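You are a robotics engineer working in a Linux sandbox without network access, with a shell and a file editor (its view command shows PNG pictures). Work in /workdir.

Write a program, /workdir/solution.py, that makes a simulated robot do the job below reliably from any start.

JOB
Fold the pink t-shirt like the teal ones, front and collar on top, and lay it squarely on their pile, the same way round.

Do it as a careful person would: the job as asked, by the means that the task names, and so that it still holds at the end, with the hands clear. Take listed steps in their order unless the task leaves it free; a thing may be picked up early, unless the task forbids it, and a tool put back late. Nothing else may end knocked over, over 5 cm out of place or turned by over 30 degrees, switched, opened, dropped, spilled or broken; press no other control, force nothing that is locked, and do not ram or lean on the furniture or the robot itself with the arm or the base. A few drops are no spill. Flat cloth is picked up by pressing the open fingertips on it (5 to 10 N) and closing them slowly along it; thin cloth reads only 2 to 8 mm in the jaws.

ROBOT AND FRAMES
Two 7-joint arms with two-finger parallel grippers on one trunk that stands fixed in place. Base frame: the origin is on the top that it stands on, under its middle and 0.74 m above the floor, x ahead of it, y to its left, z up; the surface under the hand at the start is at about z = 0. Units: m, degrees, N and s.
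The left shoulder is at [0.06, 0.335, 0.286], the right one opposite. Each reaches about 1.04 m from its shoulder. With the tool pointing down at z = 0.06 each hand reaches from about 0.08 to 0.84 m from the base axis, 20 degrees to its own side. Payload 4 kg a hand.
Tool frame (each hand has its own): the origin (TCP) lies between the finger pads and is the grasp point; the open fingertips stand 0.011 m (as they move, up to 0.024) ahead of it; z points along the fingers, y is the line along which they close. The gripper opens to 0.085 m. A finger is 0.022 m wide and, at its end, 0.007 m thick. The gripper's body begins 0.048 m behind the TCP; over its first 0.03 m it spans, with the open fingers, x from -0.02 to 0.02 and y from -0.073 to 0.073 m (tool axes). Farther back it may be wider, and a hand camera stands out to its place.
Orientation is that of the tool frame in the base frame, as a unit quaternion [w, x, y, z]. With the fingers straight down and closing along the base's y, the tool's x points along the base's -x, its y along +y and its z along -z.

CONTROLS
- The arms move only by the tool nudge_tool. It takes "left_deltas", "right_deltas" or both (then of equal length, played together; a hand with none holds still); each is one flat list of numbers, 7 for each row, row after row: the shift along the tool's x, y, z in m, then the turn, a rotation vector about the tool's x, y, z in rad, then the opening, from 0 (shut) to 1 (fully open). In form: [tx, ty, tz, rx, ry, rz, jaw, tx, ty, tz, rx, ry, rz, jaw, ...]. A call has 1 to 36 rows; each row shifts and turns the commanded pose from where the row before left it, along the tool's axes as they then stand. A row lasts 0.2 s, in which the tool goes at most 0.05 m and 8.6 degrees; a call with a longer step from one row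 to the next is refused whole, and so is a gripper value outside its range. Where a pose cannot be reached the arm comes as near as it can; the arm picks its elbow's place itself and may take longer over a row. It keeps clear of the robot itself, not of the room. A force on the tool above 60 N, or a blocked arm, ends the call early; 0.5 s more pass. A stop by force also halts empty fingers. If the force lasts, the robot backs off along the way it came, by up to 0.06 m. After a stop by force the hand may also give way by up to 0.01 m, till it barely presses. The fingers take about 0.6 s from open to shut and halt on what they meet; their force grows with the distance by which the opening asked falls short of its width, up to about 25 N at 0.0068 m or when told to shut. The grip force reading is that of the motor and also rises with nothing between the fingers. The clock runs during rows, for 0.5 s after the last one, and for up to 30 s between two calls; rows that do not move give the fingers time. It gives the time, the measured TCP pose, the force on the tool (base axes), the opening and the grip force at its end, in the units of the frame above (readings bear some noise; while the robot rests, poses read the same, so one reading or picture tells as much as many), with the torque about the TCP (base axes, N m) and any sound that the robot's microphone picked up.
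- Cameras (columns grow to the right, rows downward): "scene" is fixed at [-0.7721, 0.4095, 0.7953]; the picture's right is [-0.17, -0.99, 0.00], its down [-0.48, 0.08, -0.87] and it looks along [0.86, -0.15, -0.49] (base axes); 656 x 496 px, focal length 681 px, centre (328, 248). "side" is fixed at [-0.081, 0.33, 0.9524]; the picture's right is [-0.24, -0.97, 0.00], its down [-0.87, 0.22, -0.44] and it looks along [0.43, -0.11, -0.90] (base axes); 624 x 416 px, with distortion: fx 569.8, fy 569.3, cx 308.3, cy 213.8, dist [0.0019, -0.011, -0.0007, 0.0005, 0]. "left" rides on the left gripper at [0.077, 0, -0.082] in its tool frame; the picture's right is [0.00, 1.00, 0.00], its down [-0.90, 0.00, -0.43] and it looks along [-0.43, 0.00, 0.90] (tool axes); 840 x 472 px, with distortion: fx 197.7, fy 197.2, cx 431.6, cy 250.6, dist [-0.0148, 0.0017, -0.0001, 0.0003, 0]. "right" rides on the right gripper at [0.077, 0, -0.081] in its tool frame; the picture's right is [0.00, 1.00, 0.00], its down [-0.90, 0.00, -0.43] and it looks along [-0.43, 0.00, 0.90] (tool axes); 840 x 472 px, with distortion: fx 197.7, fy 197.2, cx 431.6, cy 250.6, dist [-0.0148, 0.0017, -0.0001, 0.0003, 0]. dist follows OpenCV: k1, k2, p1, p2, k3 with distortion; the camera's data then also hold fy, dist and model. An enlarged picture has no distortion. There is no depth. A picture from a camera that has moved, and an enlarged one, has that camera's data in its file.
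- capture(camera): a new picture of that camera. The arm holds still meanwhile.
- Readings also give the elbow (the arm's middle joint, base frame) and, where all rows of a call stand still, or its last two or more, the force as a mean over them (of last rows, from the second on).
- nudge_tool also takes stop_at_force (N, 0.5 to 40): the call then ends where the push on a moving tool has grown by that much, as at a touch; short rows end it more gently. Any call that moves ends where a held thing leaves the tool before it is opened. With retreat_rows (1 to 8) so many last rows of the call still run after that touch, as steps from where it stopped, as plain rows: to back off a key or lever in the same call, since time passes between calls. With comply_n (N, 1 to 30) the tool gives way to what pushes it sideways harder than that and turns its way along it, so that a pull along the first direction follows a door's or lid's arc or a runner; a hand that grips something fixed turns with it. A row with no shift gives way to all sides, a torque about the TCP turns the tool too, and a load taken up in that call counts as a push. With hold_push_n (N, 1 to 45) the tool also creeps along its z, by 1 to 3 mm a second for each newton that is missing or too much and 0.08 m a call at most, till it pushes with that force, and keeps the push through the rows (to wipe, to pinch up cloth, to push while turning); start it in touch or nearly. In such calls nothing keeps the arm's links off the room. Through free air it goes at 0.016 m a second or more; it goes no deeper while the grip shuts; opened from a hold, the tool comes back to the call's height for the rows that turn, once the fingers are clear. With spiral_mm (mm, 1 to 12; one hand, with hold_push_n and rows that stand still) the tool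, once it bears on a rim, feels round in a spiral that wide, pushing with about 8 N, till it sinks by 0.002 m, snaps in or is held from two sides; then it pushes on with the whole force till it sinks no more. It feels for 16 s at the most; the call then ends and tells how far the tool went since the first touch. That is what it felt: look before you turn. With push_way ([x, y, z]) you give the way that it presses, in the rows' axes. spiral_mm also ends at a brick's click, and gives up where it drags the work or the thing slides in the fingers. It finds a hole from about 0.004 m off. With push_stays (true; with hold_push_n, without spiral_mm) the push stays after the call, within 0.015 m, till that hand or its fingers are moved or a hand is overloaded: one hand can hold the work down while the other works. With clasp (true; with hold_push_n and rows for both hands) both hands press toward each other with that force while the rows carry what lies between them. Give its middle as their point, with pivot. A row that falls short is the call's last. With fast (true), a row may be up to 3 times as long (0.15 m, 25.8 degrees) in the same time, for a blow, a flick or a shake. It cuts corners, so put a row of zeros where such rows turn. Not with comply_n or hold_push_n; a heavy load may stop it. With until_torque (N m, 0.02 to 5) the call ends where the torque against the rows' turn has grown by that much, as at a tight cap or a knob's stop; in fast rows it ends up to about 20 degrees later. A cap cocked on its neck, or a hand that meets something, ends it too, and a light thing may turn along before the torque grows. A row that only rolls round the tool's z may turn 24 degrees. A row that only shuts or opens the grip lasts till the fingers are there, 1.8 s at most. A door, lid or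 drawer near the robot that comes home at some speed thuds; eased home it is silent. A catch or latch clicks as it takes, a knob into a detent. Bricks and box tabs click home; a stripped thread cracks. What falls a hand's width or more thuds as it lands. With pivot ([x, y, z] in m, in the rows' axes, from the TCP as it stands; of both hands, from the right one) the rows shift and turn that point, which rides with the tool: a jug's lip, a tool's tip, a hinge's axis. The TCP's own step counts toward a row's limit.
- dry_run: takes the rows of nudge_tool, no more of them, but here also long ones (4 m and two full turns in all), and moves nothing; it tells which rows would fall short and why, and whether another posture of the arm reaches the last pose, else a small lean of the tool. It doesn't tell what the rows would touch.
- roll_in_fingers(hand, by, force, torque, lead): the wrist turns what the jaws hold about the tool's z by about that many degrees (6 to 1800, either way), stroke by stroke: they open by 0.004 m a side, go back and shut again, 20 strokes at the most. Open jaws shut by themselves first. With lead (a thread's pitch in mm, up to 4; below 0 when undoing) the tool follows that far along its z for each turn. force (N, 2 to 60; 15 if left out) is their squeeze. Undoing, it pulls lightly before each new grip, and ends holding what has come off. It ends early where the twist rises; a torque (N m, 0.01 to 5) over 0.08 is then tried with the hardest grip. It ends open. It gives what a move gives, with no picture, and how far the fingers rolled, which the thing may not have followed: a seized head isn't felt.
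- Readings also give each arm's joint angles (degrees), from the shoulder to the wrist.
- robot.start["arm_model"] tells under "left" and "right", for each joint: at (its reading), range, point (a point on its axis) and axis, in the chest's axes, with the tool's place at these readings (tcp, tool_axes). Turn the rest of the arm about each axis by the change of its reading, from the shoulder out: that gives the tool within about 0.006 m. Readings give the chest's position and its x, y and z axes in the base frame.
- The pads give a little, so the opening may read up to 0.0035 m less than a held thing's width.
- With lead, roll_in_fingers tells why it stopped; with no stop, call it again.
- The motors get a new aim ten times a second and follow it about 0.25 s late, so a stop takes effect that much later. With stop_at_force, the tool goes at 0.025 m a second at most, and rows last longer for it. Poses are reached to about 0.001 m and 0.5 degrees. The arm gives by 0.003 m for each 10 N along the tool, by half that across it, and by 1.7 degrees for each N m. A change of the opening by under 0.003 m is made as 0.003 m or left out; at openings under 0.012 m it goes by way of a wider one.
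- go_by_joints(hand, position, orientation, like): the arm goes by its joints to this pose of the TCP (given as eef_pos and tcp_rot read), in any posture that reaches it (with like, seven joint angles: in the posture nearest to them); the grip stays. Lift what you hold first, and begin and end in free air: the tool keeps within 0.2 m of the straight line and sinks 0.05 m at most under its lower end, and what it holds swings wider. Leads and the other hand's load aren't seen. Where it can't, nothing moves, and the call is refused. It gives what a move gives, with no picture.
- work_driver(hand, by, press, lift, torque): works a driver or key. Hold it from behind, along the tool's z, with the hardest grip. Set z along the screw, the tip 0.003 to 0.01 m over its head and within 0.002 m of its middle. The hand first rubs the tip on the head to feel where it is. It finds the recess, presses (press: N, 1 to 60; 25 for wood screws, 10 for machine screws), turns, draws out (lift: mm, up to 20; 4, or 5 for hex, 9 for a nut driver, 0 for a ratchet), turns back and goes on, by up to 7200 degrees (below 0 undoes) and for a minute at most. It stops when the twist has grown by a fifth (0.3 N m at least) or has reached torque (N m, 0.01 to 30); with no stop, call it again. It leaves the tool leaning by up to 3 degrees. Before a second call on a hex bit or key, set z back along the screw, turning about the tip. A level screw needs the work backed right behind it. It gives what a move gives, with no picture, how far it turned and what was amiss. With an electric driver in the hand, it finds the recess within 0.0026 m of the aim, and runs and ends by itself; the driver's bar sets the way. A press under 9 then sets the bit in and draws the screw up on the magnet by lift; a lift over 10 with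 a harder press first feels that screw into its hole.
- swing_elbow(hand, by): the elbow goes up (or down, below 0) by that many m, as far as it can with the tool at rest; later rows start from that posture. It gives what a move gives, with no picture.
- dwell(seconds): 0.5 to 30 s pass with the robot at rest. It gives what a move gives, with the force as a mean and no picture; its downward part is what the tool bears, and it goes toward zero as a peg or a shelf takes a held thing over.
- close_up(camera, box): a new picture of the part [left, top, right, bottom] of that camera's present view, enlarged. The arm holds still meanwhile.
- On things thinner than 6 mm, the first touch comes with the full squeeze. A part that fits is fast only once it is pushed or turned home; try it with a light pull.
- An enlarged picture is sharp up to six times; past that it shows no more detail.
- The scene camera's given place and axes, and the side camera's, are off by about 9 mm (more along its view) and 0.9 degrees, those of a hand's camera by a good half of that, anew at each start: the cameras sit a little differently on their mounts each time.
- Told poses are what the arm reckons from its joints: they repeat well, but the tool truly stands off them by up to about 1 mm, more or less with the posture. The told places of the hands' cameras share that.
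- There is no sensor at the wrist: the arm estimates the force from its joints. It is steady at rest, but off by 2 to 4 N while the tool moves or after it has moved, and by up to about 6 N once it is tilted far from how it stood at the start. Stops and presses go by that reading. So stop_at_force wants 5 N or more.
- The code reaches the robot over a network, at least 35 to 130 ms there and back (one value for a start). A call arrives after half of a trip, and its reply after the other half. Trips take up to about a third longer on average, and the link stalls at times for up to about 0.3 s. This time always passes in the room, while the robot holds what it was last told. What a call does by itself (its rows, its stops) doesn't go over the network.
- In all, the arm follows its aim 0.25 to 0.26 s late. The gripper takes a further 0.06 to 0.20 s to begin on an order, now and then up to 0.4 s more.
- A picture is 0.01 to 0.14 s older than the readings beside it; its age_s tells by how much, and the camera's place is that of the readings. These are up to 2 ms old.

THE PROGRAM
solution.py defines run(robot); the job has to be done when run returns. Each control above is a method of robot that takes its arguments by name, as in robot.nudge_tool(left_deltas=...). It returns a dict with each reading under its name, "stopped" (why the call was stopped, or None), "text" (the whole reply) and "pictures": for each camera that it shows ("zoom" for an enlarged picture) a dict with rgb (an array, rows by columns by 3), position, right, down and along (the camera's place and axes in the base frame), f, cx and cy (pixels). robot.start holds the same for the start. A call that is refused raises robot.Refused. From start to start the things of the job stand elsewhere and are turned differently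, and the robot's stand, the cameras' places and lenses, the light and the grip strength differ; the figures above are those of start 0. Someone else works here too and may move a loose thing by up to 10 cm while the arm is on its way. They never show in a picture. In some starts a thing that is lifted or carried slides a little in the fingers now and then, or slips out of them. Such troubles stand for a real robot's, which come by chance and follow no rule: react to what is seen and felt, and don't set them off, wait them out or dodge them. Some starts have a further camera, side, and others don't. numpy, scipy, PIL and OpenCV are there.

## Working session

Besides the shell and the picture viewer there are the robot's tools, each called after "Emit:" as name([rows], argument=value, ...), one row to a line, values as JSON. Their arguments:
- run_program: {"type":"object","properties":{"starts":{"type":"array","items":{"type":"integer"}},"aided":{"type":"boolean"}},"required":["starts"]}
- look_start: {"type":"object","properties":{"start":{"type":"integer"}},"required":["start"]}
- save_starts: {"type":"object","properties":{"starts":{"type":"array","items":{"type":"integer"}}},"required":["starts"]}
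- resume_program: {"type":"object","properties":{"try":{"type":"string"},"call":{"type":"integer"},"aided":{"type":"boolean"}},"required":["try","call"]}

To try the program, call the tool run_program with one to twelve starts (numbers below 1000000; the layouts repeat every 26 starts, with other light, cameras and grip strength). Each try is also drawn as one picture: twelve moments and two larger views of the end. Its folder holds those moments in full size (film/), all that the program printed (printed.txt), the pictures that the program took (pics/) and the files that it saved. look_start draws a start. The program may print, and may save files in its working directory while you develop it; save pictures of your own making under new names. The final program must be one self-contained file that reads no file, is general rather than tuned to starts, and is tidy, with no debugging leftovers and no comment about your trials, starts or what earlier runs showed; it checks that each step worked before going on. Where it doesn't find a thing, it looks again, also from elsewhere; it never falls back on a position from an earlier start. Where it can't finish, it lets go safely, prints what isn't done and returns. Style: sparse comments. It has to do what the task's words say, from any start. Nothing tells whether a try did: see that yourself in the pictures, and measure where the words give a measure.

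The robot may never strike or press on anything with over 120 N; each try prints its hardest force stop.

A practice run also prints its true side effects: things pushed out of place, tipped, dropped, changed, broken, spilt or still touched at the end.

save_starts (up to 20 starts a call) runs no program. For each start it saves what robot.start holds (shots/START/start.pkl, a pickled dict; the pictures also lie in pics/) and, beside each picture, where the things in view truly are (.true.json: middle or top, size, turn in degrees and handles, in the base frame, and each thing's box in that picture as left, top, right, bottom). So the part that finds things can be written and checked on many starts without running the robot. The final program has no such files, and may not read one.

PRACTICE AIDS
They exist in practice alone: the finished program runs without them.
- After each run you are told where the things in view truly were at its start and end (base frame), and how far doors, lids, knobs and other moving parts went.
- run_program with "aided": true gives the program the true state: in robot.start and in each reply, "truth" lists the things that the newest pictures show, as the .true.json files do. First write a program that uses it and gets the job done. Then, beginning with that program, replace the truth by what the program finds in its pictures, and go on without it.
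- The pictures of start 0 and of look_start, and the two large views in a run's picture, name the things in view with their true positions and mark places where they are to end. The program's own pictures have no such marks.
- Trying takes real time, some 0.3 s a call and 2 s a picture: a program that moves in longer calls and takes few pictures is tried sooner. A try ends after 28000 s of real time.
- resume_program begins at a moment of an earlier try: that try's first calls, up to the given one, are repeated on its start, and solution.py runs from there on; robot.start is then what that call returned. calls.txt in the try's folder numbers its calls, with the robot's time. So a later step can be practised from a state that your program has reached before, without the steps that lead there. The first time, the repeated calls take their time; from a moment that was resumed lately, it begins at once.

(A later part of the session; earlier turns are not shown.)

Emit:
run_program(starts=[1,2,4,7,13,14,17,19,21,23,24,5], aided=true)

```text
start 1: the program ran to its end; ended at 68 s after 30 calls; force stops 0; side effects: none; picture: runs/005_start1/film.png
truly, at the start (base frame, m): pink t-shirt middle [0.205, -0.03, 0.028], its own corners (two of the hem, then the upper outer ends) [[0.27, -0.031, 0.002], [0.221, 0.046, 0.002], [0.184, 0.065, 0.001], [0.268, -0.098, 0.001]], the middle of its top edge [0.103, -0.034, 0.002], 20% lying open; folded teal t-shirt middle [0.295, 0.294, 0.031], turned 89.0 degrees; folded teal t-shirt middle [0.285, 0.292, 0.01], turned 87.0 degrees
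truly, at the end (base frame, m): pink t-shirt middle [0.358, -0.025, 0.0], its own corners (two of the hem, then the upper outer ends) [[0.492, -0.21, -0.05], [0.487, 0.098, -0.1], [0.299, 0.187, 0.014], [0.264, -0.212, 0.007]], the middle of its top edge [0.352, -0.018, 0.002], 53% lying open; folded teal t-shirt middle [0.295, 0.294, 0.031], turned 89.0 degrees; folded teal t-shirt middle [0.285, 0.292, 0.01], turned 87.0 degrees
 {'name': 'pink t-shirt', 'centre': [0.367, -0.068, 0.384], 'corners': [[0.369, -0.337, 0.444], [0.36, 0.21, 0.453], [0.333, 0.191, 0.43], [0.359, -0.335, 0.444]], 'top_z': 0.469, 'own_corners': [[0.373, -0.223, 0.205], [0.383, 0.072, 0.201], [0.353, 0.188, 0.424], [0.361, -0.299, 0.436]], 'lies_open': 0.16, 'neck': [0.353, -0.064, 0.379]}
[53.1|603] stretched left [0.3591, 0.1965, 0.4696] q [25.7, -2.2, 20.1, 82.3, -19.8, 96.9, -98.2] elb [0.0499, 0.3411, 0.7061] F [0.2, -15.2, 0.0] open 0.0029 29.5
[53.1|603] stretched right [0.3598, -0.3172, 0.4699] q [-12.1, 0.6, 6.0, 79.7, -20.3, 105.6, -76.1] elb [0.0639, -0.3359, 0.7072] F [1.0, 10.1, -1.6] open 0.0029 30.2
[53.8|613] stretched {'own_corners': [[0.369, -0.222, 0.197], [0.382, 0.08, 0.196], [0.358, 0.183, 0.424], [0.361, -0.293, 0.435]], 'neck': [0.349, -0.064, 0.374], 'lies_open': 0.15, 'top_z': 0.468}
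[57.4|638] over left [0.5206, 0.1881, 0.1499] q [17.1, 32.3, 19.1, 99.1, -37.4, 55.9, -67.6] elb [0.2781, 0.269, 0.6399] F [0.5, -7.1, 1.2] open 0.0029 29.5
[57.4|638] over right [0.5207, -0.309, 0.1498] q [-10.5, 32.4, -0.3, 97.1, -23.2, 56.4, -65.6] elb [0.28, -0.3761, 0.641] F [0.3, 4.1, -1.4] open 0.0029 30.1
[61.2|684] laid left [0.2909, 0.1877, 0.0462] q [-12.1, 33.6, -27.6, 144.6, -74.4, 5.1, -26.7] elb [0.2841, 0.3839, 0.6382] F [-1.2, -6.7, 0.0] open 0.0029 29.6
[61.2|684] laid right [0.28, -0.3077, 0.0449] q [-34.6, 31.9, -18.0, 145.0, -41.1, 14.5, -30.8] elb [0.2379, -0.4599, 0.644] F [0.5, 4.0, -0.9] open 0.0029 29.7
[61.2|684] ['left hand out of reach, approached as far as the arm can: row 3 (row 3: joint 4 at its end (1 is at the shoulder); short by 0.01 m and 0.0 degrees)']
[64.8|718] open left [0.2902, 0.1899, 0.1456] q [15.0, 8.5, 7.2, 139.1, -37.1, 35.5, -66.9] elb [0.1221, 0.3189, 0.7022] F [-0.1, -0.8, -0.5] open 0.0429 0.0
[64.8|718] open right [0.2797, -0.3098, 0.1454] q [-27.3, 9.1, -6.5, 138.5, -26.5, 42.6, -48.1] elb [0.1159, -0.3651, 0.7011] F [-1.0, -0.8, -3.7] open 0.0429 0.1
[67.8|724] look left [0.3304, 0.2498, 0.3498] q [20.4, -3.8, 4.2, 102.3, -0.1, 81.8, -61.3] elb [0.0359, 0.345, 0.706] F [0.1, -1.1, -0.6] open 0.0853 0.0
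[67.8|724] look right [0.3307, -0.0996, 0.3495] q [8.5, -0.5, -40.5, 101.0, 11.5, 69.7, -52.0] elb [0.0529, -0.338, 0.7069] F [-0.5, -1.3, 0.2] open 0.0853 0.1
[67.8|727] end {'own_corners': [[0.492, -0.21, -0.05], [0.487, 0.098, -0.1], [0.299, 0.187, 0.014], [0.264, -0.212, 0.007]], 'neck': [0.352, -0.018, 0.002], 'lies_open': 0.53, 'top_z': 0.043}

start 2: the program crashed; ended at 41 s after 14 calls; force stops 0; side effects: class tee is still touched; picture: runs/005_start2/film.png
truly, at the start (base frame, m): pink t-shirt middle [0.282, -0.033, 0.028], its own corners (two of the hem, then the upper outer ends) [[0.346, -0.049, 0.002], [0.314, 0.038, 0.002], [0.283, 0.064, 0.001], [0.329, -0.114, 0.001]], the middle of its top edge [0.181, -0.015, 0.002], 20% lying open; folded teal t-shirt middle [0.284, 0.344, 0.031], turned 84.0 degrees; folded teal t-shirt middle [0.274, 0.347, 0.01], turned 82.0 degrees
truly, at the end (base frame, m): pink t-shirt middle [0.352, -0.042, 0.402], its own corners (two of the hem, then the upper outer ends) [[0.414, 0.045, 0.438], [0.35, 0.039, 0.402], [0.36, 0.129, 0.448], [0.378, -0.238, 0.422]], the middle of its top edge [0.356, -0.046, 0.307], 23% lying open
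 q [4.0, 4.7, -22.2, 119.1, -20.9, 49.9, -103.4] elb [0.093, -0.334, 0.705] F [-0.3, -0.8, -1.1] open 0.008 24.4
[38.2|355] 0.36 left [0.3583, 0.1126, 0.4702] q [13.1, 1.3, -6.7, 79.0, -19.3, 92.4, -111.3] elb [0.07, 0.333, 0.7069] F [-0.9, -14.9, -2.0] open 0.0048 27.8
[38.2|355] 0.36 right [0.3579, -0.2328, 0.471] q [-9.5, -1.3, -6.3, 81.6, -21.6, 100.4, -90.2] elb [0.049, -0.3338, 0.706] F [-0.1, 14.4, -1.6] open 0.0044 28.2
[38.2|358] hang {'own_corners': [[0.405, -0.011, 0.452], [0.359, 0.005, 0.439], [0.358, 0.113, 0.449], [0.362, -0.221, 0.44]], 'neck': [0.374, -0.063, 0.303], 'lies_open': 0.14, 'top_z': 0.501}
[39.0|386] span 0.4 12.100000000000001 0.0048 0.0027 {'name': 'pink t-shirt', 'centre': [0.35, -0.041, 0.423], 'corners': [[0.363, 0.158, 0.436], [0.356, 0.158, 0.441], [0.36, -0.281, 0.447], [0.369, -0.284, 0.448]], 'top_z': 0.481, 'own_corners': [[0.394, 0.037, 0.379], [0.342, 0.048, 0.416], [0.362, 0.147, 0.45], [0.375, -0.249, 0.43]], 'lies_open': 0.21, 'neck': [0.353, -0.049, 0.324]}
[39.0|386] stretched left [0.3619, 0.1465, 0.4704] q [10.1, 0.6, -4.0, 79.4, -19.6, 94.9, -107.0] elb [0.0651, 0.3349, 0.7071] F [-0.9, -2.9, -0.8] open 0.0048 27.7
[39.0|386] stretched right [0.3609, -0.2666, 0.4693] q [-11.6, -0.9, -3.8, 80.9, -19.8, 101.8, -86.4] elb [0.0521, -0.334, 0.7068] F [-0.3, 2.2, -0.2] open 0.0027 28.2
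[40.5|405] stretched {'own_corners': [[0.414, 0.045, 0.438], [0.35, 0.039, 0.402], [0.36, 0.129, 0.448], [0.378, -0.238, 0.422]], 'neck': [0.356, -0.046, 0.307], 'lies_open': 0.23, 'top_z': 0.476}
Traceback (most recent call last):
  File "solution.py", line 164, in run
    b.play({h: [at(x, z, span)[h] + (0,) for x, z in seq] for h in H}, fast=True); b.state('shaken'); robot.capture(camera='scene'); tr('shaken')
    ~~~~~~^^^^^^^^^^^^^^^^^^^^^^^^^^^^^^^^^^^^^^^^^^^^^^^^^^^^^^^^^^^^^^^^^^^^^^^
  File "solution.py", line 52, in play
    r = s.take(s.r.nudge_tool(**{h + '_deltas': s.rows(h, p[i:i + 36]) for h, p in paths.items()}, **kw))
                                                ~~~~~~^^^^^^^^^^^^^^^^
  File "solution.py", line 46, in rows
    out += list(R.inv().apply(q - p)) + list((R.inv() * Q).as_rotvec()) + [j]
                              ~~^~~
TypeError: unsupported operand type(s) for -: 'list' and 'list'

start 4: the program ran to its end; ended at 51 s after 25 calls; force stops 0; side effects: none; picture: runs/005_start4/film.png
truly, at the start (base frame, m): pink t-shirt middle [0.297, -0.022, 0.028], its own corners (two of the hem, then the upper outer ends) [[0.36, -0.039, 0.002], [0.331, 0.048, 0.002], [0.3, 0.074, 0.001], [0.342, -0.104, 0.001]], the middle of its top edge [0.197, -0.002, 0.002], 20% lying open; folded teal t-shirt middle [0.331, 0.36, 0.031], turned 65.0 degrees; folded teal t-shirt middle [0.322, 0.355, 0.01], turned 62.0 degrees
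truly, at the end (base frame, m): pink t-shirt middle [0.37, 0.092, 0.02], its own corners (two of the hem, then the upper outer ends) [[0.351, 0.149, 0.001], [0.48, 0.123, 0.014], [0.503, 0.136, 0.006], [0.221, 0.065, 0.001]], the middle of its top edge [0.316, 0.153, 0.002], 31% lying open; folded teal t-shirt middle [0.331, 0.36, 0.031], turned 65.0 degrees; folded teal t-shirt middle [0.322, 0.355, 0.01], turned 62.0 degrees
s': [[0.36, 0.133, 0.214], [0.337, 0.098, 0.366], [0.347, 0.108, 0.38], [0.416, 0.045, 0.001]], 'neck': [0.33, 0.129, 0.182], 'lies_open': 0.12, 'top_z': 0.424}
[34.8|479] span 0.4 0.4 0.0036 0.0 {'name': 'pink t-shirt', 'centre': [0.369, 0.107, 0.3], 'corners': [[0.457, 0.165, 0.266], [0.32, 0.187, 0.191], [0.3, 0.064, 0.35], [0.455, 0.069, 0.123]], 'top_z': 0.479, 'own_corners': [[0.369, 0.173, 0.27], [0.349, 0.133, 0.421], [0.36, 0.143, 0.435], [0.423, 0.097, 0.033]], 'lies_open': 0.12, 'neck': [0.34, 0.176, 0.242]}
[34.8|479] stretched left [0.3593, 0.1404, 0.4703] q [11.5, 0.5, -3.9, 79.6, -19.3, 94.4, -108.0] elb [0.0638, 0.335, 0.707] F [0.8, 1.0, -1.4] open 0.0036 20.5
[34.8|479] stretched right [0.3605, -0.2604, 0.4704] q [-8.3, -1.0, -0.8, 81.1, -20.6, 101.8, -86.4] elb [0.0519, -0.334, 0.7069] F [-1.8, 0.7, 0.1] open 0.0 16.7
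[35.7|499] stretched {'own_corners': [[0.365, 0.149, 0.267], [0.35, 0.119, 0.421], [0.361, 0.129, 0.435], [0.403, 0.056, 0.032]], 'neck': [0.336, 0.146, 0.237], 'lies_open': 0.12, 'top_z': 0.479}
[38.4|542] over left [0.1701, 0.1278, 0.42] q [14.4, -24.2, -12.4, 106.0, -22.9, 88.4, -117.4] elb [-0.1069, 0.379, 0.6692] F [2.1, 1.1, -0.4] open 0.0036 20.4
[38.4|542] over right [0.1702, -0.2475, 0.4194] q [-9.1, -28.1, 1.3, 108.4, -19.5, 102.5, -84.1] elb [-0.137, -0.304, 0.6569] F [-1.7, 0.4, -1.7] open 0.0 17.3
[43.3|609] laid left [0.509, 0.1274, 0.0348] q [6.9, 44.1, -7.8, 103.5, -27.7, 31.4, -78.8] elb [0.3511, 0.3, 0.589] F [-0.1, 0.3, 0.3] open 0.0036 21.2
[43.3|609] laid right [0.5098, -0.2473, 0.0346] q [-6.1, 43.2, -4.4, 105.5, -29.5, 36.1, -62.5] elb [0.3452, -0.366, 0.5932] F [-3.4, 1.1, -0.4] open 0.0 16.9
[47.3|643] open left [0.5095, 0.128, 0.1342] q [9.3, 33.2, -3.9, 99.7, -24.6, 45.5, -85.1] elb [0.288, 0.298, 0.6381] F [1.5, 1.0, -0.5] open 0.0423 0.0
[47.3|643] open right [0.5102, -0.2482, 0.1348] q [-3.7, 32.0, -0.7, 101.6, -25.8, 50.4, -69.7] elb [0.2821, -0.3498, 0.6432] F [-3.2, -0.9, 0.3] open 0.0429 0.1
[50.4|649] look left [0.3294, 0.2489, 0.3498] q [10.7, -4.0, -5.2, 102.4, -0.4, 81.5, -61.1] elb [0.032, 0.3411, 0.7061] F [1.2, -0.4, 1.0] open 0.0849 0.2
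[50.4|649] look right [0.3304, -0.0993, 0.3508] q [28.9, -0.8, -21.1, 101.1, 12.1, 70.4, -53.1] elb [0.0561, -0.339, 0.7069] F [-2.1, -2.7, -1.2] open 0.0852 0.2
[50.4|654] end {'own_corners': [[0.351, 0.149, 0.001], [0.48, 0.123, 0.014], [0.503, 0.136, 0.006], [0.221, 0.065, 0.001]], 'neck': [0.316, 0.153, 0.002], 'lies_open': 0.31, 'top_z': 0.065}

start 7: the program crashed; ended at 34 s after 17 calls; force stops 0; side effects: class tee is still touched; picture: runs/005_start7/film.png
truly, at the start (base frame, m): pink t-shirt middle [0.21, -0.01, 0.028], its own corners (two of the hem, then the upper outer ends) [[0.271, -0.034, 0.002], [0.251, 0.056, 0.002], [0.224, 0.086, 0.001], [0.246, -0.096, 0.001]], the middle of its top edge [0.113, 0.02, 0.002], 20% lying open; folded teal t-shirt middle [0.283, 0.405, 0.031], turned 96.0 degrees
truly, at the end (base frame, m): pink t-shirt middle [0.359, 0.132, 0.229], its own corners (two of the hem, then the upper outer ends) [[0.393, 0.177, 0.004], [0.447, 0.139, 0.182], [0.361, 0.172, 0.447], [0.34, 0.103, 0.02]], the middle of its top edge [0.383, 0.174, 0.246], 10% lying open
0000000001 -2.4999999999999996 0.0041 0.0032 {'name': 'pink t-shirt', 'centre': [0.364, -0.061, 0.371], 'corners': [[0.365, -0.306, 0.453], [0.369, 0.186, 0.457], [0.347, 0.182, 0.435], [0.358, -0.302, 0.45]], 'top_z': 0.477, 'own_corners': [[0.367, -0.212, 0.18], [0.36, 0.085, 0.194], [0.361, 0.17, 0.447], [0.353, -0.275, 0.429]], 'lies_open': 0.16, 'neck': [0.337, -0.047, 0.36]}
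[32.8|425] stopped stopped in row 1 (right hand): the held thing left the tool; the commanded pose is now the measured one
[32.8|425] span 0.4900000000000001 -0.9499999999999997 0.0041 0.0 {'name': 'pink t-shirt', 'centre': [0.347, 0.246, 0.251], 'corners': [[0.377, 0.155, 0.466], [0.34, 0.395, 0.087], [0.316, 0.397, 0.095], [0.337, 0.158, 0.408]], 'top_z': 0.476, 'own_corners': [[0.332, 0.398, 0.079], [0.365, 0.356, 0.262], [0.36, 0.186, 0.447], [0.358, 0.308, 0.049]], 'lies_open': 0.12, 'neck': [0.34, 0.28, 0.292]}
[32.8|425] stretched left [0.3597, 0.1861, 0.4691] q [9.6, -1.1, 2.3, 81.3, -19.7, 96.8, -100.3] elb [0.0532, 0.3372, 0.707] F [-0.3, -2.9, -1.0] open 0.0041 31.1
[32.8|425] stretched right [0.3603, -0.3058, 0.4702] q [-4.7, 0.1, 10.4, 79.8, -19.6, 104.9, -79.3] elb [0.0619, -0.3359, 0.707] F [0.0, 0.7, -1.3] open 0.0 25.2
[32.8|425] ['stopped in row 1 (right hand): the held thing left the tool; the commanded pose is now the measured one']
[33.6|440] stretched {'own_corners': [[0.399, 0.136, 0.003], [0.444, 0.106, 0.184], [0.361, 0.172, 0.447], [0.341, 0.069, 0.024]], 'neck': [0.388, 0.159, 0.245], 'lies_open': 0.11, 'top_z': 0.476}
Traceback (most recent call last):
  File "solution.py", line 164, in run
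    b.play({h: [at(x, z, span)[h] + (0,) for x, z in seq] for h in H}, fast=True); b.state('shaken'); robot.capture(camera='scene'); tr('shaken')
    ~~~~~~^^^^^^^^^^^^^^^^^^^^^^^^^^^^^^^^^^^^^^^^^^^^^^^^^^^^^^^^^^^^^^^^^^^^^^^
  File "solution.py", line 52, in play
    r = s.take(s.r.nudge_tool(**{h + '_deltas': s.rows(h, p[i:i + 36]) for h, p in paths.items()}, **kw))
                                                ~~~~~~^^^^^^^^^^^^^^^^
  File "solution.py", line 46, in rows
    out += list(R.inv().apply(q - p)) + list((R.inv() * Q).as_rotvec()) + [j]
                              ~~^~~
TypeError: unsupported operand type(s) for -: 'list' and 'list'

start 13: the program ran to its end; ended at 59 s after 26 calls; force stops 0; side effects: none; picture: runs/005_start13/film.png
truly, at the start (base frame, m): pink t-shirt middle [0.274, -0.031, 0.028], its own corners (two of the hem, then the upper outer ends) [[0.339, -0.039, 0.002], [0.298, 0.043, 0.002], [0.264, 0.065, 0.001], [0.33, -0.106, 0.001]], the middle of its top edge [0.172, -0.025, 0.002], 20% lying open; folded teal t-shirt middle [0.3, 0.326, 0.031], turned 76.0 degrees; folded teal t-shirt middle [0.29, 0.326, 0.01], turned 73.0 degrees
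truly, at the end (base frame, m): pink t-shirt middle [0.344, -0.114, 0.013], its own corners (two of the hem, then the upper outer ends) [[0.5, -0.221, 0.006], [0.419, -0.109, 0.021], [0.173, 0.006, 0.008], [0.367, -0.2, 0.003]], the middle of its top edge [0.354, 0.021, 0.002], 51% lying open; folded teal t-shirt middle [0.3, 0.326, 0.031], turned 76.0 degrees; folded teal t-shirt middle [0.29, 0.326, 0.01], turned 73.0 degrees
the commanded pose is now the measured one
[41.7|606] stretched {'own_corners': [[0.379, -0.193, 0.235], [0.357, -0.101, 0.282], [0.353, 0.117, 0.436], [0.303, -0.198, 0.195]], 'neck': [0.313, 0.023, 0.256], 'lies_open': 0.19, 'top_z': 0.466}
[44.3|623] stopped stopped in row 6 (right hand): the arm was blocked; the commanded pose is now the measured one
[46.5|643] stopped stopped in row 5 (right hand): the arm was blocked; the commanded pose is now the measured one
[46.5|643] over left [0.518, 0.1045, 0.1555] q [25.6, 34.2, 1.6, 88.3, -4.1, 56.1, -21.6] elb [0.276, 0.233, 0.6342] F [-0.7, -16.0, 1.2] open 0.0031 38.6
[46.5|643] over right [0.5183, -0.2134, 0.1538] q [14.1, 30.4, 4.6, 96.1, -9.0, 53.0, -6.8] elb [0.2679, -0.2831, 0.649] F [1.4, 12.6, 2.3] open 0.002 39.2
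[46.5|643] ['stops so far: 4', 'stopped in row 5 (right hand): the arm was blocked; the commanded pose is now the measured one']
[51.7|713] stopped stopped in row 5 (left hand): the arm was blocked; the commanded pose is now the measured one
[51.7|713] laid left [0.2721, 0.097, 0.0486] q [47.7, 27.3, 0.8, 138.0, -6.0, 6.9, -41.3] elb [0.1941, 0.191, 0.6601] F [0.5, -22.9, 0.6] open 0.0036 39.0
[51.7|713] laid right [0.2891, -0.2414, 0.0468] q [13.6, 25.9, -7.6, 144.2, 14.8, 8.6, -35.4] elb [0.2392, -0.292, 0.6651] F [-0.6, 21.5, 0.2] open 0.0025 38.7
[51.7|713] ['right hand out of reach, approached as far as the arm can: row 4 (row 4: joint 4 at its end (1 is at the shoulder); short by 0.041 m and 0.0 degrees)', 'stops so far: 5', 'stopped in row 5 (left hand): the arm was blocked; the commanded pose is now the measured one']
[55.6|746] open left [0.2669, 0.1109, 0.145] q [46.1, 8.2, 1.2, 135.3, -3.6, 26.5, -42.0] elb [0.1051, 0.2909, 0.7021] F [-0.1, -0.2, 0.1] open 0.0423 0.1
[55.6|746] open right [0.2863, -0.2458, 0.1462] q [2.7, 6.8, -18.6, 135.8, 3.2, 36.8, -23.8] elb [0.1081, -0.3329, 0.704] F [-0.1, -0.8, 1.8] open 0.0428 0.1
[55.6|746] ['stops so far: 5']
[58.2|749] look left [0.3313, 0.2474, 0.3506] q [31.8, -4.2, 13.7, 102.4, 1.3, 81.7, -63.5] elb [0.0381, 0.3501, 0.7061] F [-0.7, -0.9, 0.6] open 0.0848 0.1
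[58.2|749] look right [0.331, -0.0994, 0.3494] q [17.5, -0.4, -31.9, 101.0, 11.7, 70.0, -52.6] elb [0.0562, -0.338, 0.707] F [0.8, -1.0, 1.3] open 0.0851 0.0
[58.2|749] ['stops so far: 5']
[58.2|753] end {'own_corners': [[0.5, -0.221, 0.006], [0.419, -0.109, 0.021], [0.173, 0.006, 0.008], [0.367, -0.2, 0.003]], 'neck': [0.354, 0.021, 0.002], 'lies_open': 0.51, 'top_z': 0.045}

start 14: the program crashed; ended at 36 s after 14 calls; force stops 0; side effects: class tee is still touched; picture: runs/005_start14/film.png
truly, at the start (base frame, m): pink t-shirt middle [0.226, -0.008, 0.028], its own corners (two of the hem, then the upper outer ends) [[0.282, -0.041, 0.002], [0.276, 0.051, 0.002], [0.253, 0.085, 0.001], [0.248, -0.098, 0.001]], the middle of its top edge [0.134, 0.037, 0.002], 20% lying open; folded teal t-shirt middle [0.296, 0.271, 0.031], turned 104.0 degrees; folded teal t-shirt middle [0.286, 0.259, 0.01], turned 101.0 degrees
truly, at the end (base frame, m): pink t-shirt middle [0.347, 0.121, 0.293], its own corners (two of the hem, then the upper outer ends) [[0.423, 0.147, 0.268], [0.36, 0.174, 0.385], [0.386, 0.147, 0.45], [0.352, 0.074, 0.031]], the middle of its top edge [0.276, 0.19, 0.241], 13% lying open
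commanded pose is now the measured one
[33.9|511] 0.36 left [0.298, 0.0956, 0.3447] q [41.3, 3.5, -3.4, 95.9, 0.3, 80.8, -44.9] elb [0.0829, 0.3169, 0.706] F [-2.2, -0.1, 0.9] open 0.0048 24.4
[33.9|511] 0.36 right [0.2978, -0.1539, 0.3463] q [22.3, -1.2, -13.7, 100.4, -0.2, 81.3, -36.0] elb [0.0529, -0.3392, 0.7061] F [-0.4, 0.2, 0.4] open 0.0 20.3
[33.9|511] ['stopped in row 4 (right hand): the held thing left the tool; the commanded pose is now the measured one']
[33.9|515] hang {'own_corners': [[0.34, 0.103, 0.138], [0.296, 0.142, 0.259], [0.324, 0.116, 0.324], [0.295, -0.016, 0.004]], 'neck': [0.209, 0.156, 0.119], 'lies_open': 0.15, 'top_z': 0.354}
[35.5|544] span 0.4 0.2 0.0048 0.0 {'name': 'pink t-shirt', 'centre': [0.347, 0.137, 0.293], 'corners': [[0.421, 0.115, 0.098], [0.389, 0.218, 0.262], [0.271, 0.206, 0.191], [0.303, 0.081, 0.338]], 'top_z': 0.479, 'own_corners': [[0.419, 0.161, 0.267], [0.361, 0.187, 0.386], [0.386, 0.16, 0.45], [0.354, 0.102, 0.03]], 'lies_open': 0.12, 'neck': [0.277, 0.205, 0.243]}
[35.5|544] stretched left [0.3599, 0.14, 0.4701] q [33.8, 7.0, 1.9, 68.9, -0.2, 104.3, -32.2] elb [0.1059, 0.306, 0.703] F [-1.4, 0.0, 0.1] open 0.0048 24.3
[35.5|544] stretched right [0.3591, -0.2601, 0.4705] q [11.5, -0.1, -1.2, 76.6, -0.2, 103.1, -12.7] elb [0.0612, -0.3349, 0.7069] F [-0.2, -0.1, -0.2] open 0.0 20.2
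[36.2|562] stretched {'own_corners': [[0.42, 0.146, 0.267], [0.36, 0.174, 0.385], [0.386, 0.147, 0.45], [0.354, 0.076, 0.031]], 'neck': [0.276, 0.19, 0.241], 'lies_open': 0.13, 'top_z': 0.479}
Traceback (most recent call last):
  File "solution.py", line 164, in run
    b.play({h: [at(x, z, span)[h] + (0,) for x, z in seq] for h in H}, fast=True); b.state('shaken'); robot.capture(camera='scene'); tr('shaken')
    ~~~~~~^^^^^^^^^^^^^^^^^^^^^^^^^^^^^^^^^^^^^^^^^^^^^^^^^^^^^^^^^^^^^^^^^^^^^^^
  File "solution.py", line 52, in play
    r = s.take(s.r.nudge_tool(**{h + '_deltas': s.rows(h, p[i:i + 36]) for h, p in paths.items()}, **kw))
                                                ~~~~~~^^^^^^^^^^^^^^^^
  File "solution.py", line 46, in rows
    out += list(R.inv().apply(q - p)) + list((R.inv() * Q).as_rotvec()) + [j]
                              ~~^~~
TypeError: unsupported operand type(s) for -: 'list' and 'list'

start 17: the program ran to its end; ended at 54 s after 26 calls; force stops 0; side effects: none; picture: runs/005_start17/film.png
truly, at the start (base frame, m): pink t-shirt middle [0.277, -0.004, 0.028], its own corners (two of the hem, then the upper outer ends) [[0.337, -0.031, 0.002], [0.321, 0.06, 0.002], [0.294, 0.091, 0.001], [0.31, -0.092, 0.001]], the middle of its top edge [0.181, 0.03, 0.002], 20% lying open; folded teal t-shirt middle [0.339, 0.327, 0.031], turned 107.0 degrees; folded teal t-shirt middle [0.33, 0.316, 0.01], turned 104.0 degrees
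truly, at the end (base frame, m): pink t-shirt middle [0.338, 0.163, 0.019], its own corners (two of the hem, then the upper outer ends) [[0.368, 0.1, 0.002], [0.286, 0.145, 0.039], [0.427, 0.287, 0.013], [0.254, 0.131, 0.001]], the middle of its top edge [0.355, 0.207, 0.002], 27% lying open; folded teal t-shirt middle [0.321, 0.355, 0.031], turned 121.0 degrees; folded teal t-shirt middle [0.319, 0.343, 0.01], turned 116.0 degrees
se is now the measured one
[38.0|343] span 0.4 8.799999999999999 0.0028 0.0 {'name': 'pink t-shirt', 'centre': [0.359, 0.181, 0.22], 'corners': [[0.495, 0.254, 0.066], [0.315, 0.266, 0.143], [0.324, 0.133, 0.331], [0.446, 0.164, 0.119]], 'top_z': 0.464, 'own_corners': [[0.495, 0.254, 0.066], [0.343, 0.187, 0.163], [0.375, 0.153, 0.441], [0.347, 0.234, 0.023]], 'lies_open': 0.16, 'neck': [0.372, 0.208, 0.247]}
[38.0|343] stretched left [0.3602, 0.1439, 0.4697] q [9.5, 0.5, -5.9, 79.4, -18.6, 94.6, -108.5] elb [0.0639, 0.3352, 0.7068] F [0.3, 0.6, 0.2] open 0.0028 28.1
[38.0|343] stretched right [0.3598, -0.2643, 0.47] q [-18.6, -1.0, -10.8, 80.9, -20.1, 101.7, -86.5] elb [0.0501, -0.3331, 0.7071] F [-0.2, 3.2, 0.2] open 0.0 0.8
[38.0|343] ['stopped in row 1 (right hand): the held thing left the tool; the commanded pose is now the measured one']
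[38.8|357] stretched {'own_corners': [[0.439, 0.08, 0.002], [0.351, 0.062, 0.157], [0.375, 0.135, 0.44], [0.349, 0.061, 0.001]], 'neck': [0.386, 0.125, 0.231], 'lies_open': 0.1, 'top_z': 0.464}
[42.7|389] over left [0.2365, 0.1624, 0.4497] q [0.7, -24.0, -13.8, 100.2, -19.6, 88.6, -136.1] elb [-0.1121, 0.3381, 0.6699] F [0.3, -0.1, 0.5] open 0.0028 27.9
[42.7|389] over right [0.4233, -0.1629, 0.4512] q [-4.7, 16.9, -22.5, 64.8, -13.4, 103.6, -79.8] elb [0.1791, -0.346, 0.689] F [-1.4, -1.0, -0.9] open 0.0 0.6
[46.4|460] laid left [0.406, 0.2605, 0.0391] q [-23.0, 36.3, -24.7, 134.6, -56.0, 4.4, -60.4] elb [0.2849, 0.4319, 0.6261] F [0.9, -2.2, 1.9] open 0.0028 27.4
[46.4|460] laid right [0.5928, -0.0629, 0.0399] q [7.8, 59.2, -18.8, 67.4, -4.1, 59.0, -75.9] elb [0.418, -0.2869, 0.503] F [-0.2, 0.3, 2.2] open 0.0 0.9
[50.6|527] open left [0.4065, 0.261, 0.1388] q [-4.5, 16.2, 0.3, 129.9, -37.9, 30.4, -82.9] elb [0.1759, 0.3449, 0.6902] F [0.6, -0.9, 0.2] open 0.0428 0.1
[50.6|527] open right [0.5938, -0.0627, 0.1405] q [8.3, 51.6, -18.5, 62.8, -5.5, 70.3, -78.3] elb [0.3861, -0.288, 0.549] F [-0.2, 1.2, 1.2] open 0.0428 0.0
[53.3|537] look left [0.3301, 0.2506, 0.3502] q [8.7, -3.9, -6.8, 102.2, -0.4, 81.6, -60.4] elb [0.032, 0.3399, 0.7058] F [-0.4, 0.4, 1.4] open 0.0851 0.1
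[53.3|537] look right [0.3297, -0.1001, 0.3499] q [17.0, -0.9, -32.4, 101.4, 11.6, 69.7, -52.2] elb [0.052, -0.339, 0.7059] F [-1.4, 1.1, 0.3] open 0.0851 0.0
[53.3|541] end {'own_corners': [[0.368, 0.1, 0.002], [0.286, 0.145, 0.039], [0.427, 0.287, 0.013], [0.254, 0.131, 0.001]], 'neck': [0.355, 0.207, 0.002], 'lies_open': 0.27, 'top_z': 0.062}

start 19: the program crashed; ended at 46 s after 14 calls; force stops 0; side effects: class tee is still touched; picture: runs/005_start19/film.png
truly, at the start (base frame, m): pink t-shirt middle [0.23, -0.076, 0.028], its own corners (two of the hem, then the upper outer ends) [[0.295, -0.067, 0.002], [0.234, 0.002, 0.002], [0.194, 0.014, 0.001], [0.303, -0.133, 0.001]], the middle of its top edge [0.13, -0.097, 0.002], 21% lying open; folded teal t-shirt middle [0.323, 0.303, 0.031], turned 79.0 degrees; folded teal t-shirt middle [0.313, 0.305, 0.01], turned 76.0 degrees
truly, at the end (base frame, m): pink t-shirt middle [0.37, 0.095, 0.304], its own corners (two of the hem, then the upper outer ends) [[0.321, 0.119, 0.264], [0.329, 0.119, 0.408], [0.356, 0.13, 0.43], [0.403, 0.103, 0.036]], the middle of its top edge [0.296, 0.099, 0.247], 12% lying open
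manded pose is now the measured one
[42.5|439] 0.36 left [0.3375, 0.1038, 0.4397] q [38.5, -1.7, 14.7, 87.2, -17.8, 86.6, -113.8] elb [0.0549, 0.341, 0.7059] F [1.0, -2.6, 1.1] open 0.004 34.9
[42.5|439] 0.36 right [0.3508, -0.2244, 0.4398] q [-5.5, -3.1, -4.6, 88.7, -20.6, 94.3, -90.5] elb [0.036, -0.3331, 0.7059] F [1.7, -0.2, -0.7] open 0.0 32.5
[42.5|439] ['stopped in row 7 (right hand): the held thing left the tool; the commanded pose is now the measured one']
[42.5|441] hang {'own_corners': [[0.304, 0.106, 0.234], [0.306, 0.098, 0.378], [0.333, 0.108, 0.4], [0.402, 0.157, 0.02]], 'neck': [0.278, 0.085, 0.217], 'lies_open': 0.14, 'top_z': 0.453}
[44.5|458] span 0.4 1.75 0.004 0.0 {'name': 'pink t-shirt', 'centre': [0.371, 0.116, 0.303], 'corners': [[0.458, 0.164, 0.122], [0.357, 0.209, 0.251], [0.282, 0.1, 0.195], [0.377, 0.044, 0.343]], 'top_z': 0.481, 'own_corners': [[0.317, 0.139, 0.264], [0.326, 0.133, 0.407], [0.354, 0.144, 0.429], [0.407, 0.143, 0.037]], 'lies_open': 0.12, 'neck': [0.296, 0.116, 0.246]}
[44.5|458] stretched left [0.3588, 0.1402, 0.4693] q [34.4, -0.2, 18.8, 80.4, -19.1, 94.3, -107.7] elb [0.063, 0.3351, 0.707] F [1.1, -0.2, -0.4] open 0.004 35.3
[44.5|458] stretched right [0.3592, -0.2601, 0.4696] q [-8.1, -1.1, -1.1, 81.2, -20.1, 101.7, -86.7] elb [0.051, -0.3341, 0.707] F [0.1, -1.3, -0.4] open 0.0 32.8
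[45.5|470] stretched {'own_corners': [[0.322, 0.12, 0.264], [0.329, 0.12, 0.408], [0.357, 0.13, 0.43], [0.405, 0.103, 0.037]], 'neck': [0.298, 0.101, 0.247], 'lies_open': 0.12, 'top_z': 0.482}
Traceback (most recent call last):
  File "solution.py", line 164, in run
    b.play({h: [at(x, z, span)[h] + (0,) for x, z in seq] for h in H}, fast=True); b.state('shaken'); robot.capture(camera='scene'); tr('shaken')
    ~~~~~~^^^^^^^^^^^^^^^^^^^^^^^^^^^^^^^^^^^^^^^^^^^^^^^^^^^^^^^^^^^^^^^^^^^^^^^
  File "solution.py", line 52, in play
    r = s.take(s.r.nudge_tool(**{h + '_deltas': s.rows(h, p[i:i + 36]) for h, p in paths.items()}, **kw))
                                                ~~~~~~^^^^^^^^^^^^^^^^
  File "solution.py", line 46, in rows
    out += list(R.inv().apply(q - p)) + list((R.inv() * Q).as_rotvec()) + [j]
                              ~~^~~
TypeError: unsupported operand type(s) for -: 'list' and 'list'

start 21: the program crashed; ended at 34 s after 14 calls; force stops 0; side effects: class tee is still touched; picture: runs/005_start21/film.png
truly, at the start (base frame, m): pink t-shirt middle [0.24, -0.059, 0.028], its own corners (two of the hem, then the upper outer ends) [[0.303, -0.076, 0.002], [0.274, 0.011, 0.002], [0.243, 0.038, 0.001], [0.285, -0.141, 0.001]], the middle of its top edge [0.14, -0.04, 0.002], 21% lying open
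truly, at the end (base frame, m): pink t-shirt middle [0.362, 0.089, 0.302], its own corners (two of the hem, then the upper outer ends) [[0.36, 0.136, 0.268], [0.358, 0.119, 0.421], [0.361, 0.13, 0.431], [0.395, 0.068, 0.034]], the middle of its top edge [0.344, 0.157, 0.24], 11% lying open
ommanded pose is now the measured one
[32.1|410] 0.36 left [0.3274, 0.094, 0.4054] q [20.3, -1.6, -5.3, 93.4, -18.3, 80.6, -113.8] elb [0.05, 0.3388, 0.7059] F [-2.1, -0.3, 1.1] open 0.0041 41.0
[32.1|410] 0.36 right [0.3394, -0.2102, 0.4046] q [-9.8, -4.6, -11.0, 96.3, -21.0, 87.8, -90.6] elb [0.025, -0.329, 0.7048] F [1.0, -1.3, -1.3] open 0.0 32.7
[32.1|410] ['stopped in row 6 (right hand): the held thing left the tool; the commanded pose is now the measured one']
[32.1|413] hang {'own_corners': [[0.345, 0.1, 0.203], [0.327, 0.086, 0.356], [0.33, 0.097, 0.366], [0.395, -0.003, 0.001]], 'neck': [0.326, 0.117, 0.174], 'lies_open': 0.12, 'top_z': 0.416}
[33.3|427] span 0.4 -1.05 0.0041 0.0 {'name': 'pink t-shirt', 'centre': [0.371, 0.11, 0.303], 'corners': [[0.465, 0.083, 0.13], [0.433, 0.174, 0.26], [0.312, 0.175, 0.21], [0.328, 0.044, 0.343]], 'top_z': 0.48, 'own_corners': [[0.364, 0.155, 0.269], [0.358, 0.133, 0.421], [0.362, 0.144, 0.431], [0.422, 0.104, 0.038]], 'lies_open': 0.12, 'neck': [0.35, 0.182, 0.245]}
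[33.3|427] stretched left [0.3601, 0.1407, 0.4703] q [15.3, 0.3, 0.0, 79.7, -19.3, 94.3, -107.8] elb [0.0641, 0.3351, 0.707] F [-1.3, -0.5, 0.1] open 0.0041 41.3
[33.3|427] stretched right [0.3597, -0.2603, 0.4698] q [-13.2, -1.0, -5.8, 81.1, -20.5, 101.6, -86.6] elb [0.051, -0.333, 0.7071] F [2.0, 0.6, 0.2] open 0.0 33.0
[34.1|449] stretched {'own_corners': [[0.361, 0.136, 0.268], [0.358, 0.119, 0.421], [0.362, 0.13, 0.43], [0.401, 0.067, 0.034]], 'neck': [0.347, 0.156, 0.24], 'lies_open': 0.11, 'top_z': 0.48}
Traceback (most recent call last):
  File "solution.py", line 164, in run
    b.play({h: [at(x, z, span)[h] + (0,) for x, z in seq] for h in H}, fast=True); b.state('shaken'); robot.capture(camera='scene'); tr('shaken')
    ~~~~~~^^^^^^^^^^^^^^^^^^^^^^^^^^^^^^^^^^^^^^^^^^^^^^^^^^^^^^^^^^^^^^^^^^^^^^^
  File "solution.py", line 52, in play
    r = s.take(s.r.nudge_tool(**{h + '_deltas': s.rows(h, p[i:i + 36]) for h, p in paths.items()}, **kw))
                                                ~~~~~~^^^^^^^^^^^^^^^^
  File "solution.py", line 46, in rows
    out += list(R.inv().apply(q - p)) + list((R.inv() * Q).as_rotvec()) + [j]
                              ~~^~~
TypeError: unsupported operand type(s) for -: 'list' and 'list'

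start 23: the program crashed; ended at 31 s after 14 calls; force stops 1, the hardest at 60 N; side effects: class tee is still touched; picture: runs/005_start23/film.png
truly, at the start (base frame, m): pink t-shirt middle [0.237, -0.001, 0.028], its own corners (two of the hem, then the upper outer ends) [[0.299, -0.021, 0.002], [0.274, 0.067, 0.002], [0.245, 0.096, 0.001], [0.277, -0.085, 0.001]], the middle of its top edge [0.138, 0.025, 0.002], 20% lying open; folded teal t-shirt middle [0.326, 0.35, 0.031], turned 93.0 degrees; folded teal t-shirt middle [0.315, 0.344, 0.01], turned 90.0 degrees
truly, at the end (base frame, m): pink t-shirt middle [0.348, -0.1, 0.382], its own corners (two of the hem, then the upper outer ends) [[0.388, -0.202, 0.268], [0.363, -0.099, 0.295], [0.36, 0.124, 0.441], [0.356, -0.25, 0.429]], the middle of its top edge [0.307, -0.059, 0.303], 20% lying open
059] F [2.8, 30.4, 1.6] open 0.0092 25.0
[29.2|351] hang {'own_corners': [[0.34, -0.159, 0.258], [0.359, -0.097, 0.276], [0.359, 0.106, 0.441], [0.358, -0.215, 0.442]], 'neck': [0.302, -0.073, 0.298], 'lies_open': 0.17, 'top_z': 0.476}
[30.4|381] stopped stopped in row 2 (right hand): the force on the tool passed its limit at 60 N (the readings are from after the stop); the commanded pose is now the measured one
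[30.4|381] span 0.4 15.999999999999998 0.0028 0.0036 {'name': 'pink t-shirt', 'centre': [0.35, -0.091, 0.38], 'corners': [[0.399, -0.227, 0.341], [0.375, 0.132, 0.45], [0.335, 0.144, 0.436], [0.324, -0.23, 0.419]], 'top_z': 0.475, 'own_corners': [[0.394, -0.176, 0.272], [0.358, -0.088, 0.292], [0.363, 0.125, 0.439], [0.357, -0.233, 0.433]], 'lies_open': 0.2, 'neck': [0.313, -0.053, 0.295]}
[30.4|381] stretched left [0.3608, 0.1214, 0.4695] q [33.4, 7.8, 0.1, 68.2, -1.4, 103.3, -33.5] elb [0.111, 0.3031, 0.7031] F [1.2, -13.3, -2.5] open 0.0028 35.7
[30.4|381] stretched right [0.3606, -0.2234, 0.4744] q [13.8, 1.6, -2.9, 74.2, -2.8, 103.7, -16.3] elb [0.072, -0.333, 0.7061] F [2.0, 15.0, 0.1] open 0.0036 35.9
[30.4|381] ['stops so far: 1, the hardest at 60 N', 'stopped in row 2 (right hand): the force on the tool passed its limit at 60 N (the readings are from after the stop); the commanded pose is now the measured one']
[31.2|394] stretched {'own_corners': [[0.385, -0.201, 0.268], [0.365, -0.099, 0.295], [0.36, 0.124, 0.441], [0.356, -0.25, 0.429]], 'neck': [0.308, -0.059, 0.303], 'lies_open': 0.2, 'top_z': 0.476}
Traceback (most recent call last):
  File "solution.py", line 164, in run
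    b.play({h: [at(x, z, span)[h] + (0,) for x, z in seq] for h in H}, fast=True); b.state('shaken'); robot.capture(camera='scene'); tr('shaken')
    ~~~~~~^^^^^^^^^^^^^^^^^^^^^^^^^^^^^^^^^^^^^^^^^^^^^^^^^^^^^^^^^^^^^^^^^^^^^^^
  File "solution.py", line 52, in play
    r = s.take(s.r.nudge_tool(**{h + '_deltas': s.rows(h, p[i:i + 36]) for h, p in paths.items()}, **kw))
                                                ~~~~~~^^^^^^^^^^^^^^^^
  File "solution.py", line 46, in rows
    out += list(R.inv().apply(q - p)) + list((R.inv() * Q).as_rotvec()) + [j]
                              ~~^~~
TypeError: unsupported operand type(s) for -: 'list' and 'list'

start 24: the program crashed; ended at 44 s after 15 calls; force stops 0; side effects: class tee is still touched; picture: runs/005_start24/film.png
truly, at the start (base frame, m): pink t-shirt middle [0.269, -0.014, 0.028], its own corners (two of the hem, then the upper outer ends) [[0.326, -0.045, 0.002], [0.317, 0.046, 0.002], [0.293, 0.079, 0.001], [0.294, -0.104, 0.001]], the middle of its top edge [0.176, 0.028, 0.002], 20% lying open; folded teal t-shirt middle [0.278, 0.312, 0.031], turned 65.0 degrees; folded teal t-shirt middle [0.269, 0.307, 0.01], turned 62.0 degrees
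truly, at the end (base frame, m): pink t-shirt middle [0.37, -0.111, 0.368], its own corners (two of the hem, then the upper outer ends) [[0.398, -0.209, 0.287], [0.413, -0.147, 0.32], [0.363, 0.143, 0.439], [0.334, -0.242, 0.208]], the middle of its top edge [0.35, 0.003, 0.283], 19% lying open
, -0.3] open 0.0045 25.7
[41.4|463] hang {'own_corners': [[0.395, -0.211, 0.313], [0.403, -0.17, 0.333], [0.359, 0.11, 0.442], [0.384, -0.273, 0.225]], 'neck': [0.371, -0.043, 0.298], 'lies_open': 0.16, 'top_z': 0.486}
[42.2|481] span 0.4 -3.150000000000002 0.0035 0.0026 {'name': 'pink t-shirt', 'centre': [0.367, -0.106, 0.368], 'corners': [[0.436, -0.239, 0.344], [0.365, 0.153, 0.45], [0.338, 0.141, 0.44], [0.325, -0.226, 0.213]], 'top_z': 0.474, 'own_corners': [[0.409, -0.206, 0.288], [0.411, -0.137, 0.318], [0.362, 0.134, 0.442], [0.325, -0.222, 0.206]], 'lies_open': 0.19, 'neck': [0.346, 0.002, 0.276]}
[43.0|494] span 0.43000000000000005 -9.649999999999999 0.0029 0.0026 {'name': 'pink t-shirt', 'centre': [0.371, -0.111, 0.372], 'corners': [[0.43, -0.247, 0.342], [0.362, 0.166, 0.45], [0.359, 0.164, 0.457], [0.337, -0.243, 0.217]], 'top_z': 0.475, 'own_corners': [[0.4, -0.207, 0.291], [0.414, -0.146, 0.325], [0.361, 0.147, 0.438], [0.339, -0.24, 0.21]], 'lies_open': 0.19, 'neck': [0.354, 0.003, 0.287]}
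[43.0|494] stretched left [0.3588, 0.1519, 0.47] q [8.1, 0.0, -4.7, 80.3, -20.2, 95.0, -105.2] elb [0.06, 0.335, 0.7069] F [-2.7, -24.7, -2.8] open 0.0029 25.4
[43.0|494] stretched right [0.3591, -0.272, 0.4706] q [-11.6, -0.9, -2.0, 80.9, -20.4, 102.6, -84.4] elb [0.0521, -0.3339, 0.7069] F [-0.8, 26.9, -1.5] open 0.0026 25.2
[43.8|516] stretched {'own_corners': [[0.399, -0.209, 0.287], [0.414, -0.147, 0.32], [0.363, 0.143, 0.439], [0.334, -0.242, 0.208]], 'neck': [0.35, 0.003, 0.282], 'lies_open': 0.19, 'top_z': 0.474}
Traceback (most recent call last):
  File "solution.py", line 164, in run
    b.play({h: [at(x, z, span)[h] + (0,) for x, z in seq] for h in H}, fast=True); b.state('shaken'); robot.capture(camera='scene'); tr('shaken')
    ~~~~~~^^^^^^^^^^^^^^^^^^^^^^^^^^^^^^^^^^^^^^^^^^^^^^^^^^^^^^^^^^^^^^^^^^^^^^^
  File "solution.py", line 52, in play
    r = s.take(s.r.nudge_tool(**{h + '_deltas': s.rows(h, p[i:i + 36]) for h, p in paths.items()}, **kw))
                                                ~~~~~~^^^^^^^^^^^^^^^^
  File "solution.py", line 46, in rows
    out += list(R.inv().apply(q - p)) + list((R.inv() * Q).as_rotvec()) + [j]
                              ~~^~~
TypeError: unsupported operand type(s) for -: 'list' and 'list'

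start 5: the program ran to its end; ended at 62 s after 26 calls; force stops 0; side effects: none; picture: runs/005_start5/film.png
truly, at the start (base frame, m): pink t-shirt middle [0.259, -0.121, 0.028], its own corners (two of the hem, then the upper outer ends) [[0.324, -0.128, 0.002], [0.282, -0.047, 0.002], [0.248, -0.025, 0.001], [0.316, -0.195, 0.001]], the middle of its top edge [0.157, -0.116, 0.002], 20% lying open; folded teal t-shirt middle [0.277, 0.331, 0.031], turned 88.0 degrees; folded teal t-shirt middle [0.267, 0.329, 0.01], turned 86.0 degrees
truly, at the end (base frame, m): pink t-shirt middle [0.423, 0.101, 0.023], its own corners (two of the hem, then the upper outer ends) [[0.343, 0.14, 0.002], [0.477, 0.152, 0.004], [0.281, 0.121, 0.021], [0.324, 0.087, 0.001]], the middle of its top edge [0.495, 0.141, 0.044], 20% lying open; folded teal t-shirt middle [0.277, 0.331, 0.031], turned 88.0 degrees; folded teal t-shirt middle [0.267, 0.329, 0.01], turned 86.0 degrees
000001 0.0029 0.0 {'name': 'pink t-shirt', 'centre': [0.363, 0.059, 0.214], 'corners': [[0.404, 0.119, 0.259], [0.349, 0.156, 0.431], [0.31, -0.003, 0.039], [0.407, -0.056, 0.09]], 'top_z': 0.461, 'own_corners': [[0.409, 0.046, 0.002], [0.371, 0.106, 0.149], [0.359, 0.136, 0.446], [0.333, 0.018, 0.01]], 'lies_open': 0.14, 'neck': [0.39, 0.12, 0.222]}
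[42.9|443] stretched left [0.3594, 0.1399, 0.4699] q [23.2, -0.1, 7.7, 80.1, -19.3, 94.1, -107.9] elb [0.063, 0.3349, 0.7071] F [-0.8, -1.9, -1.9] open 0.0029 39.1
[42.9|443] stretched right [0.3597, -0.2597, 0.4699] q [-13.9, -0.8, -6.6, 80.9, -20.4, 101.8, -86.8] elb [0.0521, -0.334, 0.707] F [-0.2, -1.8, 0.4] open 0.0 24.6
[44.5|460] stretched {'own_corners': [[0.384, 0.155, 0.002], [0.365, 0.156, 0.155], [0.361, 0.124, 0.446], [0.317, 0.117, 0.002]], 'neck': [0.384, 0.137, 0.223], 'lies_open': 0.1, 'top_z': 0.462}
[49.7|529] over left [0.5199, 0.1272, 0.1503] q [15.5, 32.5, 5.9, 97.1, -30.5, 50.7, -81.0] elb [0.28, 0.2748, 0.64] F [0.0, 0.2, -1.5] open 0.0029 39.0
[49.7|529] over right [0.5208, -0.2482, 0.149] q [-9.5, 32.4, -9.4, 98.3, -19.3, 51.8, -76.2] elb [0.2803, -0.372, 0.6419] F [-0.6, -1.5, 0.4] open 0.0 24.3
[53.8|601] laid left [0.2804, 0.128, 0.0454] q [-6.0, 37.8, -40.4, 143.5, -60.2, -6.5, -55.5] elb [0.312, 0.3631, 0.621] F [-0.8, -2.2, 0.5] open 0.0029 38.7
[53.8|601] laid right [0.2903, -0.2476, 0.0469] q [-30.4, 34.8, -33.8, 144.9, -9.3, 6.1, -79.3] elb [0.2611, -0.4559, 0.634] F [-0.1, -0.4, -0.6] open 0.0 24.1
[53.8|601] ['right hand out of reach, approached as far as the arm can: row 3 (row 3: joint 4 at its end (1 is at the shoulder); short by 0.01 m and 0.0 degrees)']
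[57.9|639] open left [0.2801, 0.1281, 0.1453] q [17.1, 9.9, -7.1, 137.4, -36.3, 29.4, -82.7] elb [0.1301, 0.3139, 0.6999] F [-1.8, -0.2, -2.4] open 0.0428 0.0
[57.9|639] open right [0.2892, -0.2472, 0.1467] q [-47.1, 13.7, -47.9, 137.6, -17.2, 34.8, -75.8] elb [0.1189, -0.405, 0.6961] F [-1.3, -0.7, 0.0] open 0.0428 0.0
[61.6|644] look left [0.3305, 0.2504, 0.3492] q [14.5, -3.9, -1.2, 102.5, -0.4, 81.4, -60.7] elb [0.033, 0.3419, 0.7059] F [-0.3, -2.6, -2.7] open 0.0852 0.0
[61.6|644] look right [0.3295, -0.1006, 0.3494] q [-21.8, -1.0, -69.6, 101.1, 11.1, 69.1, -51.1] elb [0.0439, -0.334, 0.7062] F [-0.7, -0.8, 0.2] open 0.0848 0.1
[61.6|648] end {'own_corners': [[0.343, 0.14, 0.002], [0.477, 0.152, 0.004], [0.281, 0.121, 0.021], [0.324, 0.087, 0.001]], 'neck': [0.495, 0.141, 0.044], 'lies_open': 0.2, 'top_z': 0.072}
```

```bash
cd /workdir; ls -la --time-style=full-iso runs/005*/printed.txt
```

```text
-rw-r--r-- 1 agent agent 6415 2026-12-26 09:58:17.349998940 +0000 runs/005_start1/printed.txt
-rw-r--r-- 1 agent agent 5762 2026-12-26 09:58:43.778000054 +0000 runs/005_start13/printed.txt
-rw-r--r-- 1 agent agent 4305 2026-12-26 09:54:24.041989099 +0000 runs/005_start14/printed.txt
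-rw-r--r-- 1 agent agent 4862 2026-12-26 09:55:08.613990979 +0000 runs/005_start17/printed.txt
-rw-r--r-- 1 agent agent 4330 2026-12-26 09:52:56.169985393 +0000 runs/005_start19/printed.txt
-rw-r--r-- 1 agent agent 4126 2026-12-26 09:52:45.217984931 +0000 runs/005_start2/printed.txt
-rw-r--r-- 1 agent agent 4326 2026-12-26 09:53:39.033987201 +0000 runs/005_start21/printed.txt
-rw-r--r-- 1 agent agent 4489 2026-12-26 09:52:43.805984871 +0000 runs/005_start23/printed.txt
-rw-r--r-- 1 agent agent 4539 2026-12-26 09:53:42.449987345 +0000 runs/005_start24/printed.txt
-rw-r--r-- 1 agent agent 4818 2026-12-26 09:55:56.833993013 +0000 runs/005_start4/printed.txt
-rw-r--r-- 1 agent agent 5031 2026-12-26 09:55:54.285992905 +0000 runs/005_start5/printed.txt
-rw-r--r-- 1 agent agent 5581 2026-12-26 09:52:25.549984101 +0000 runs/005_start7/printed.txt
```

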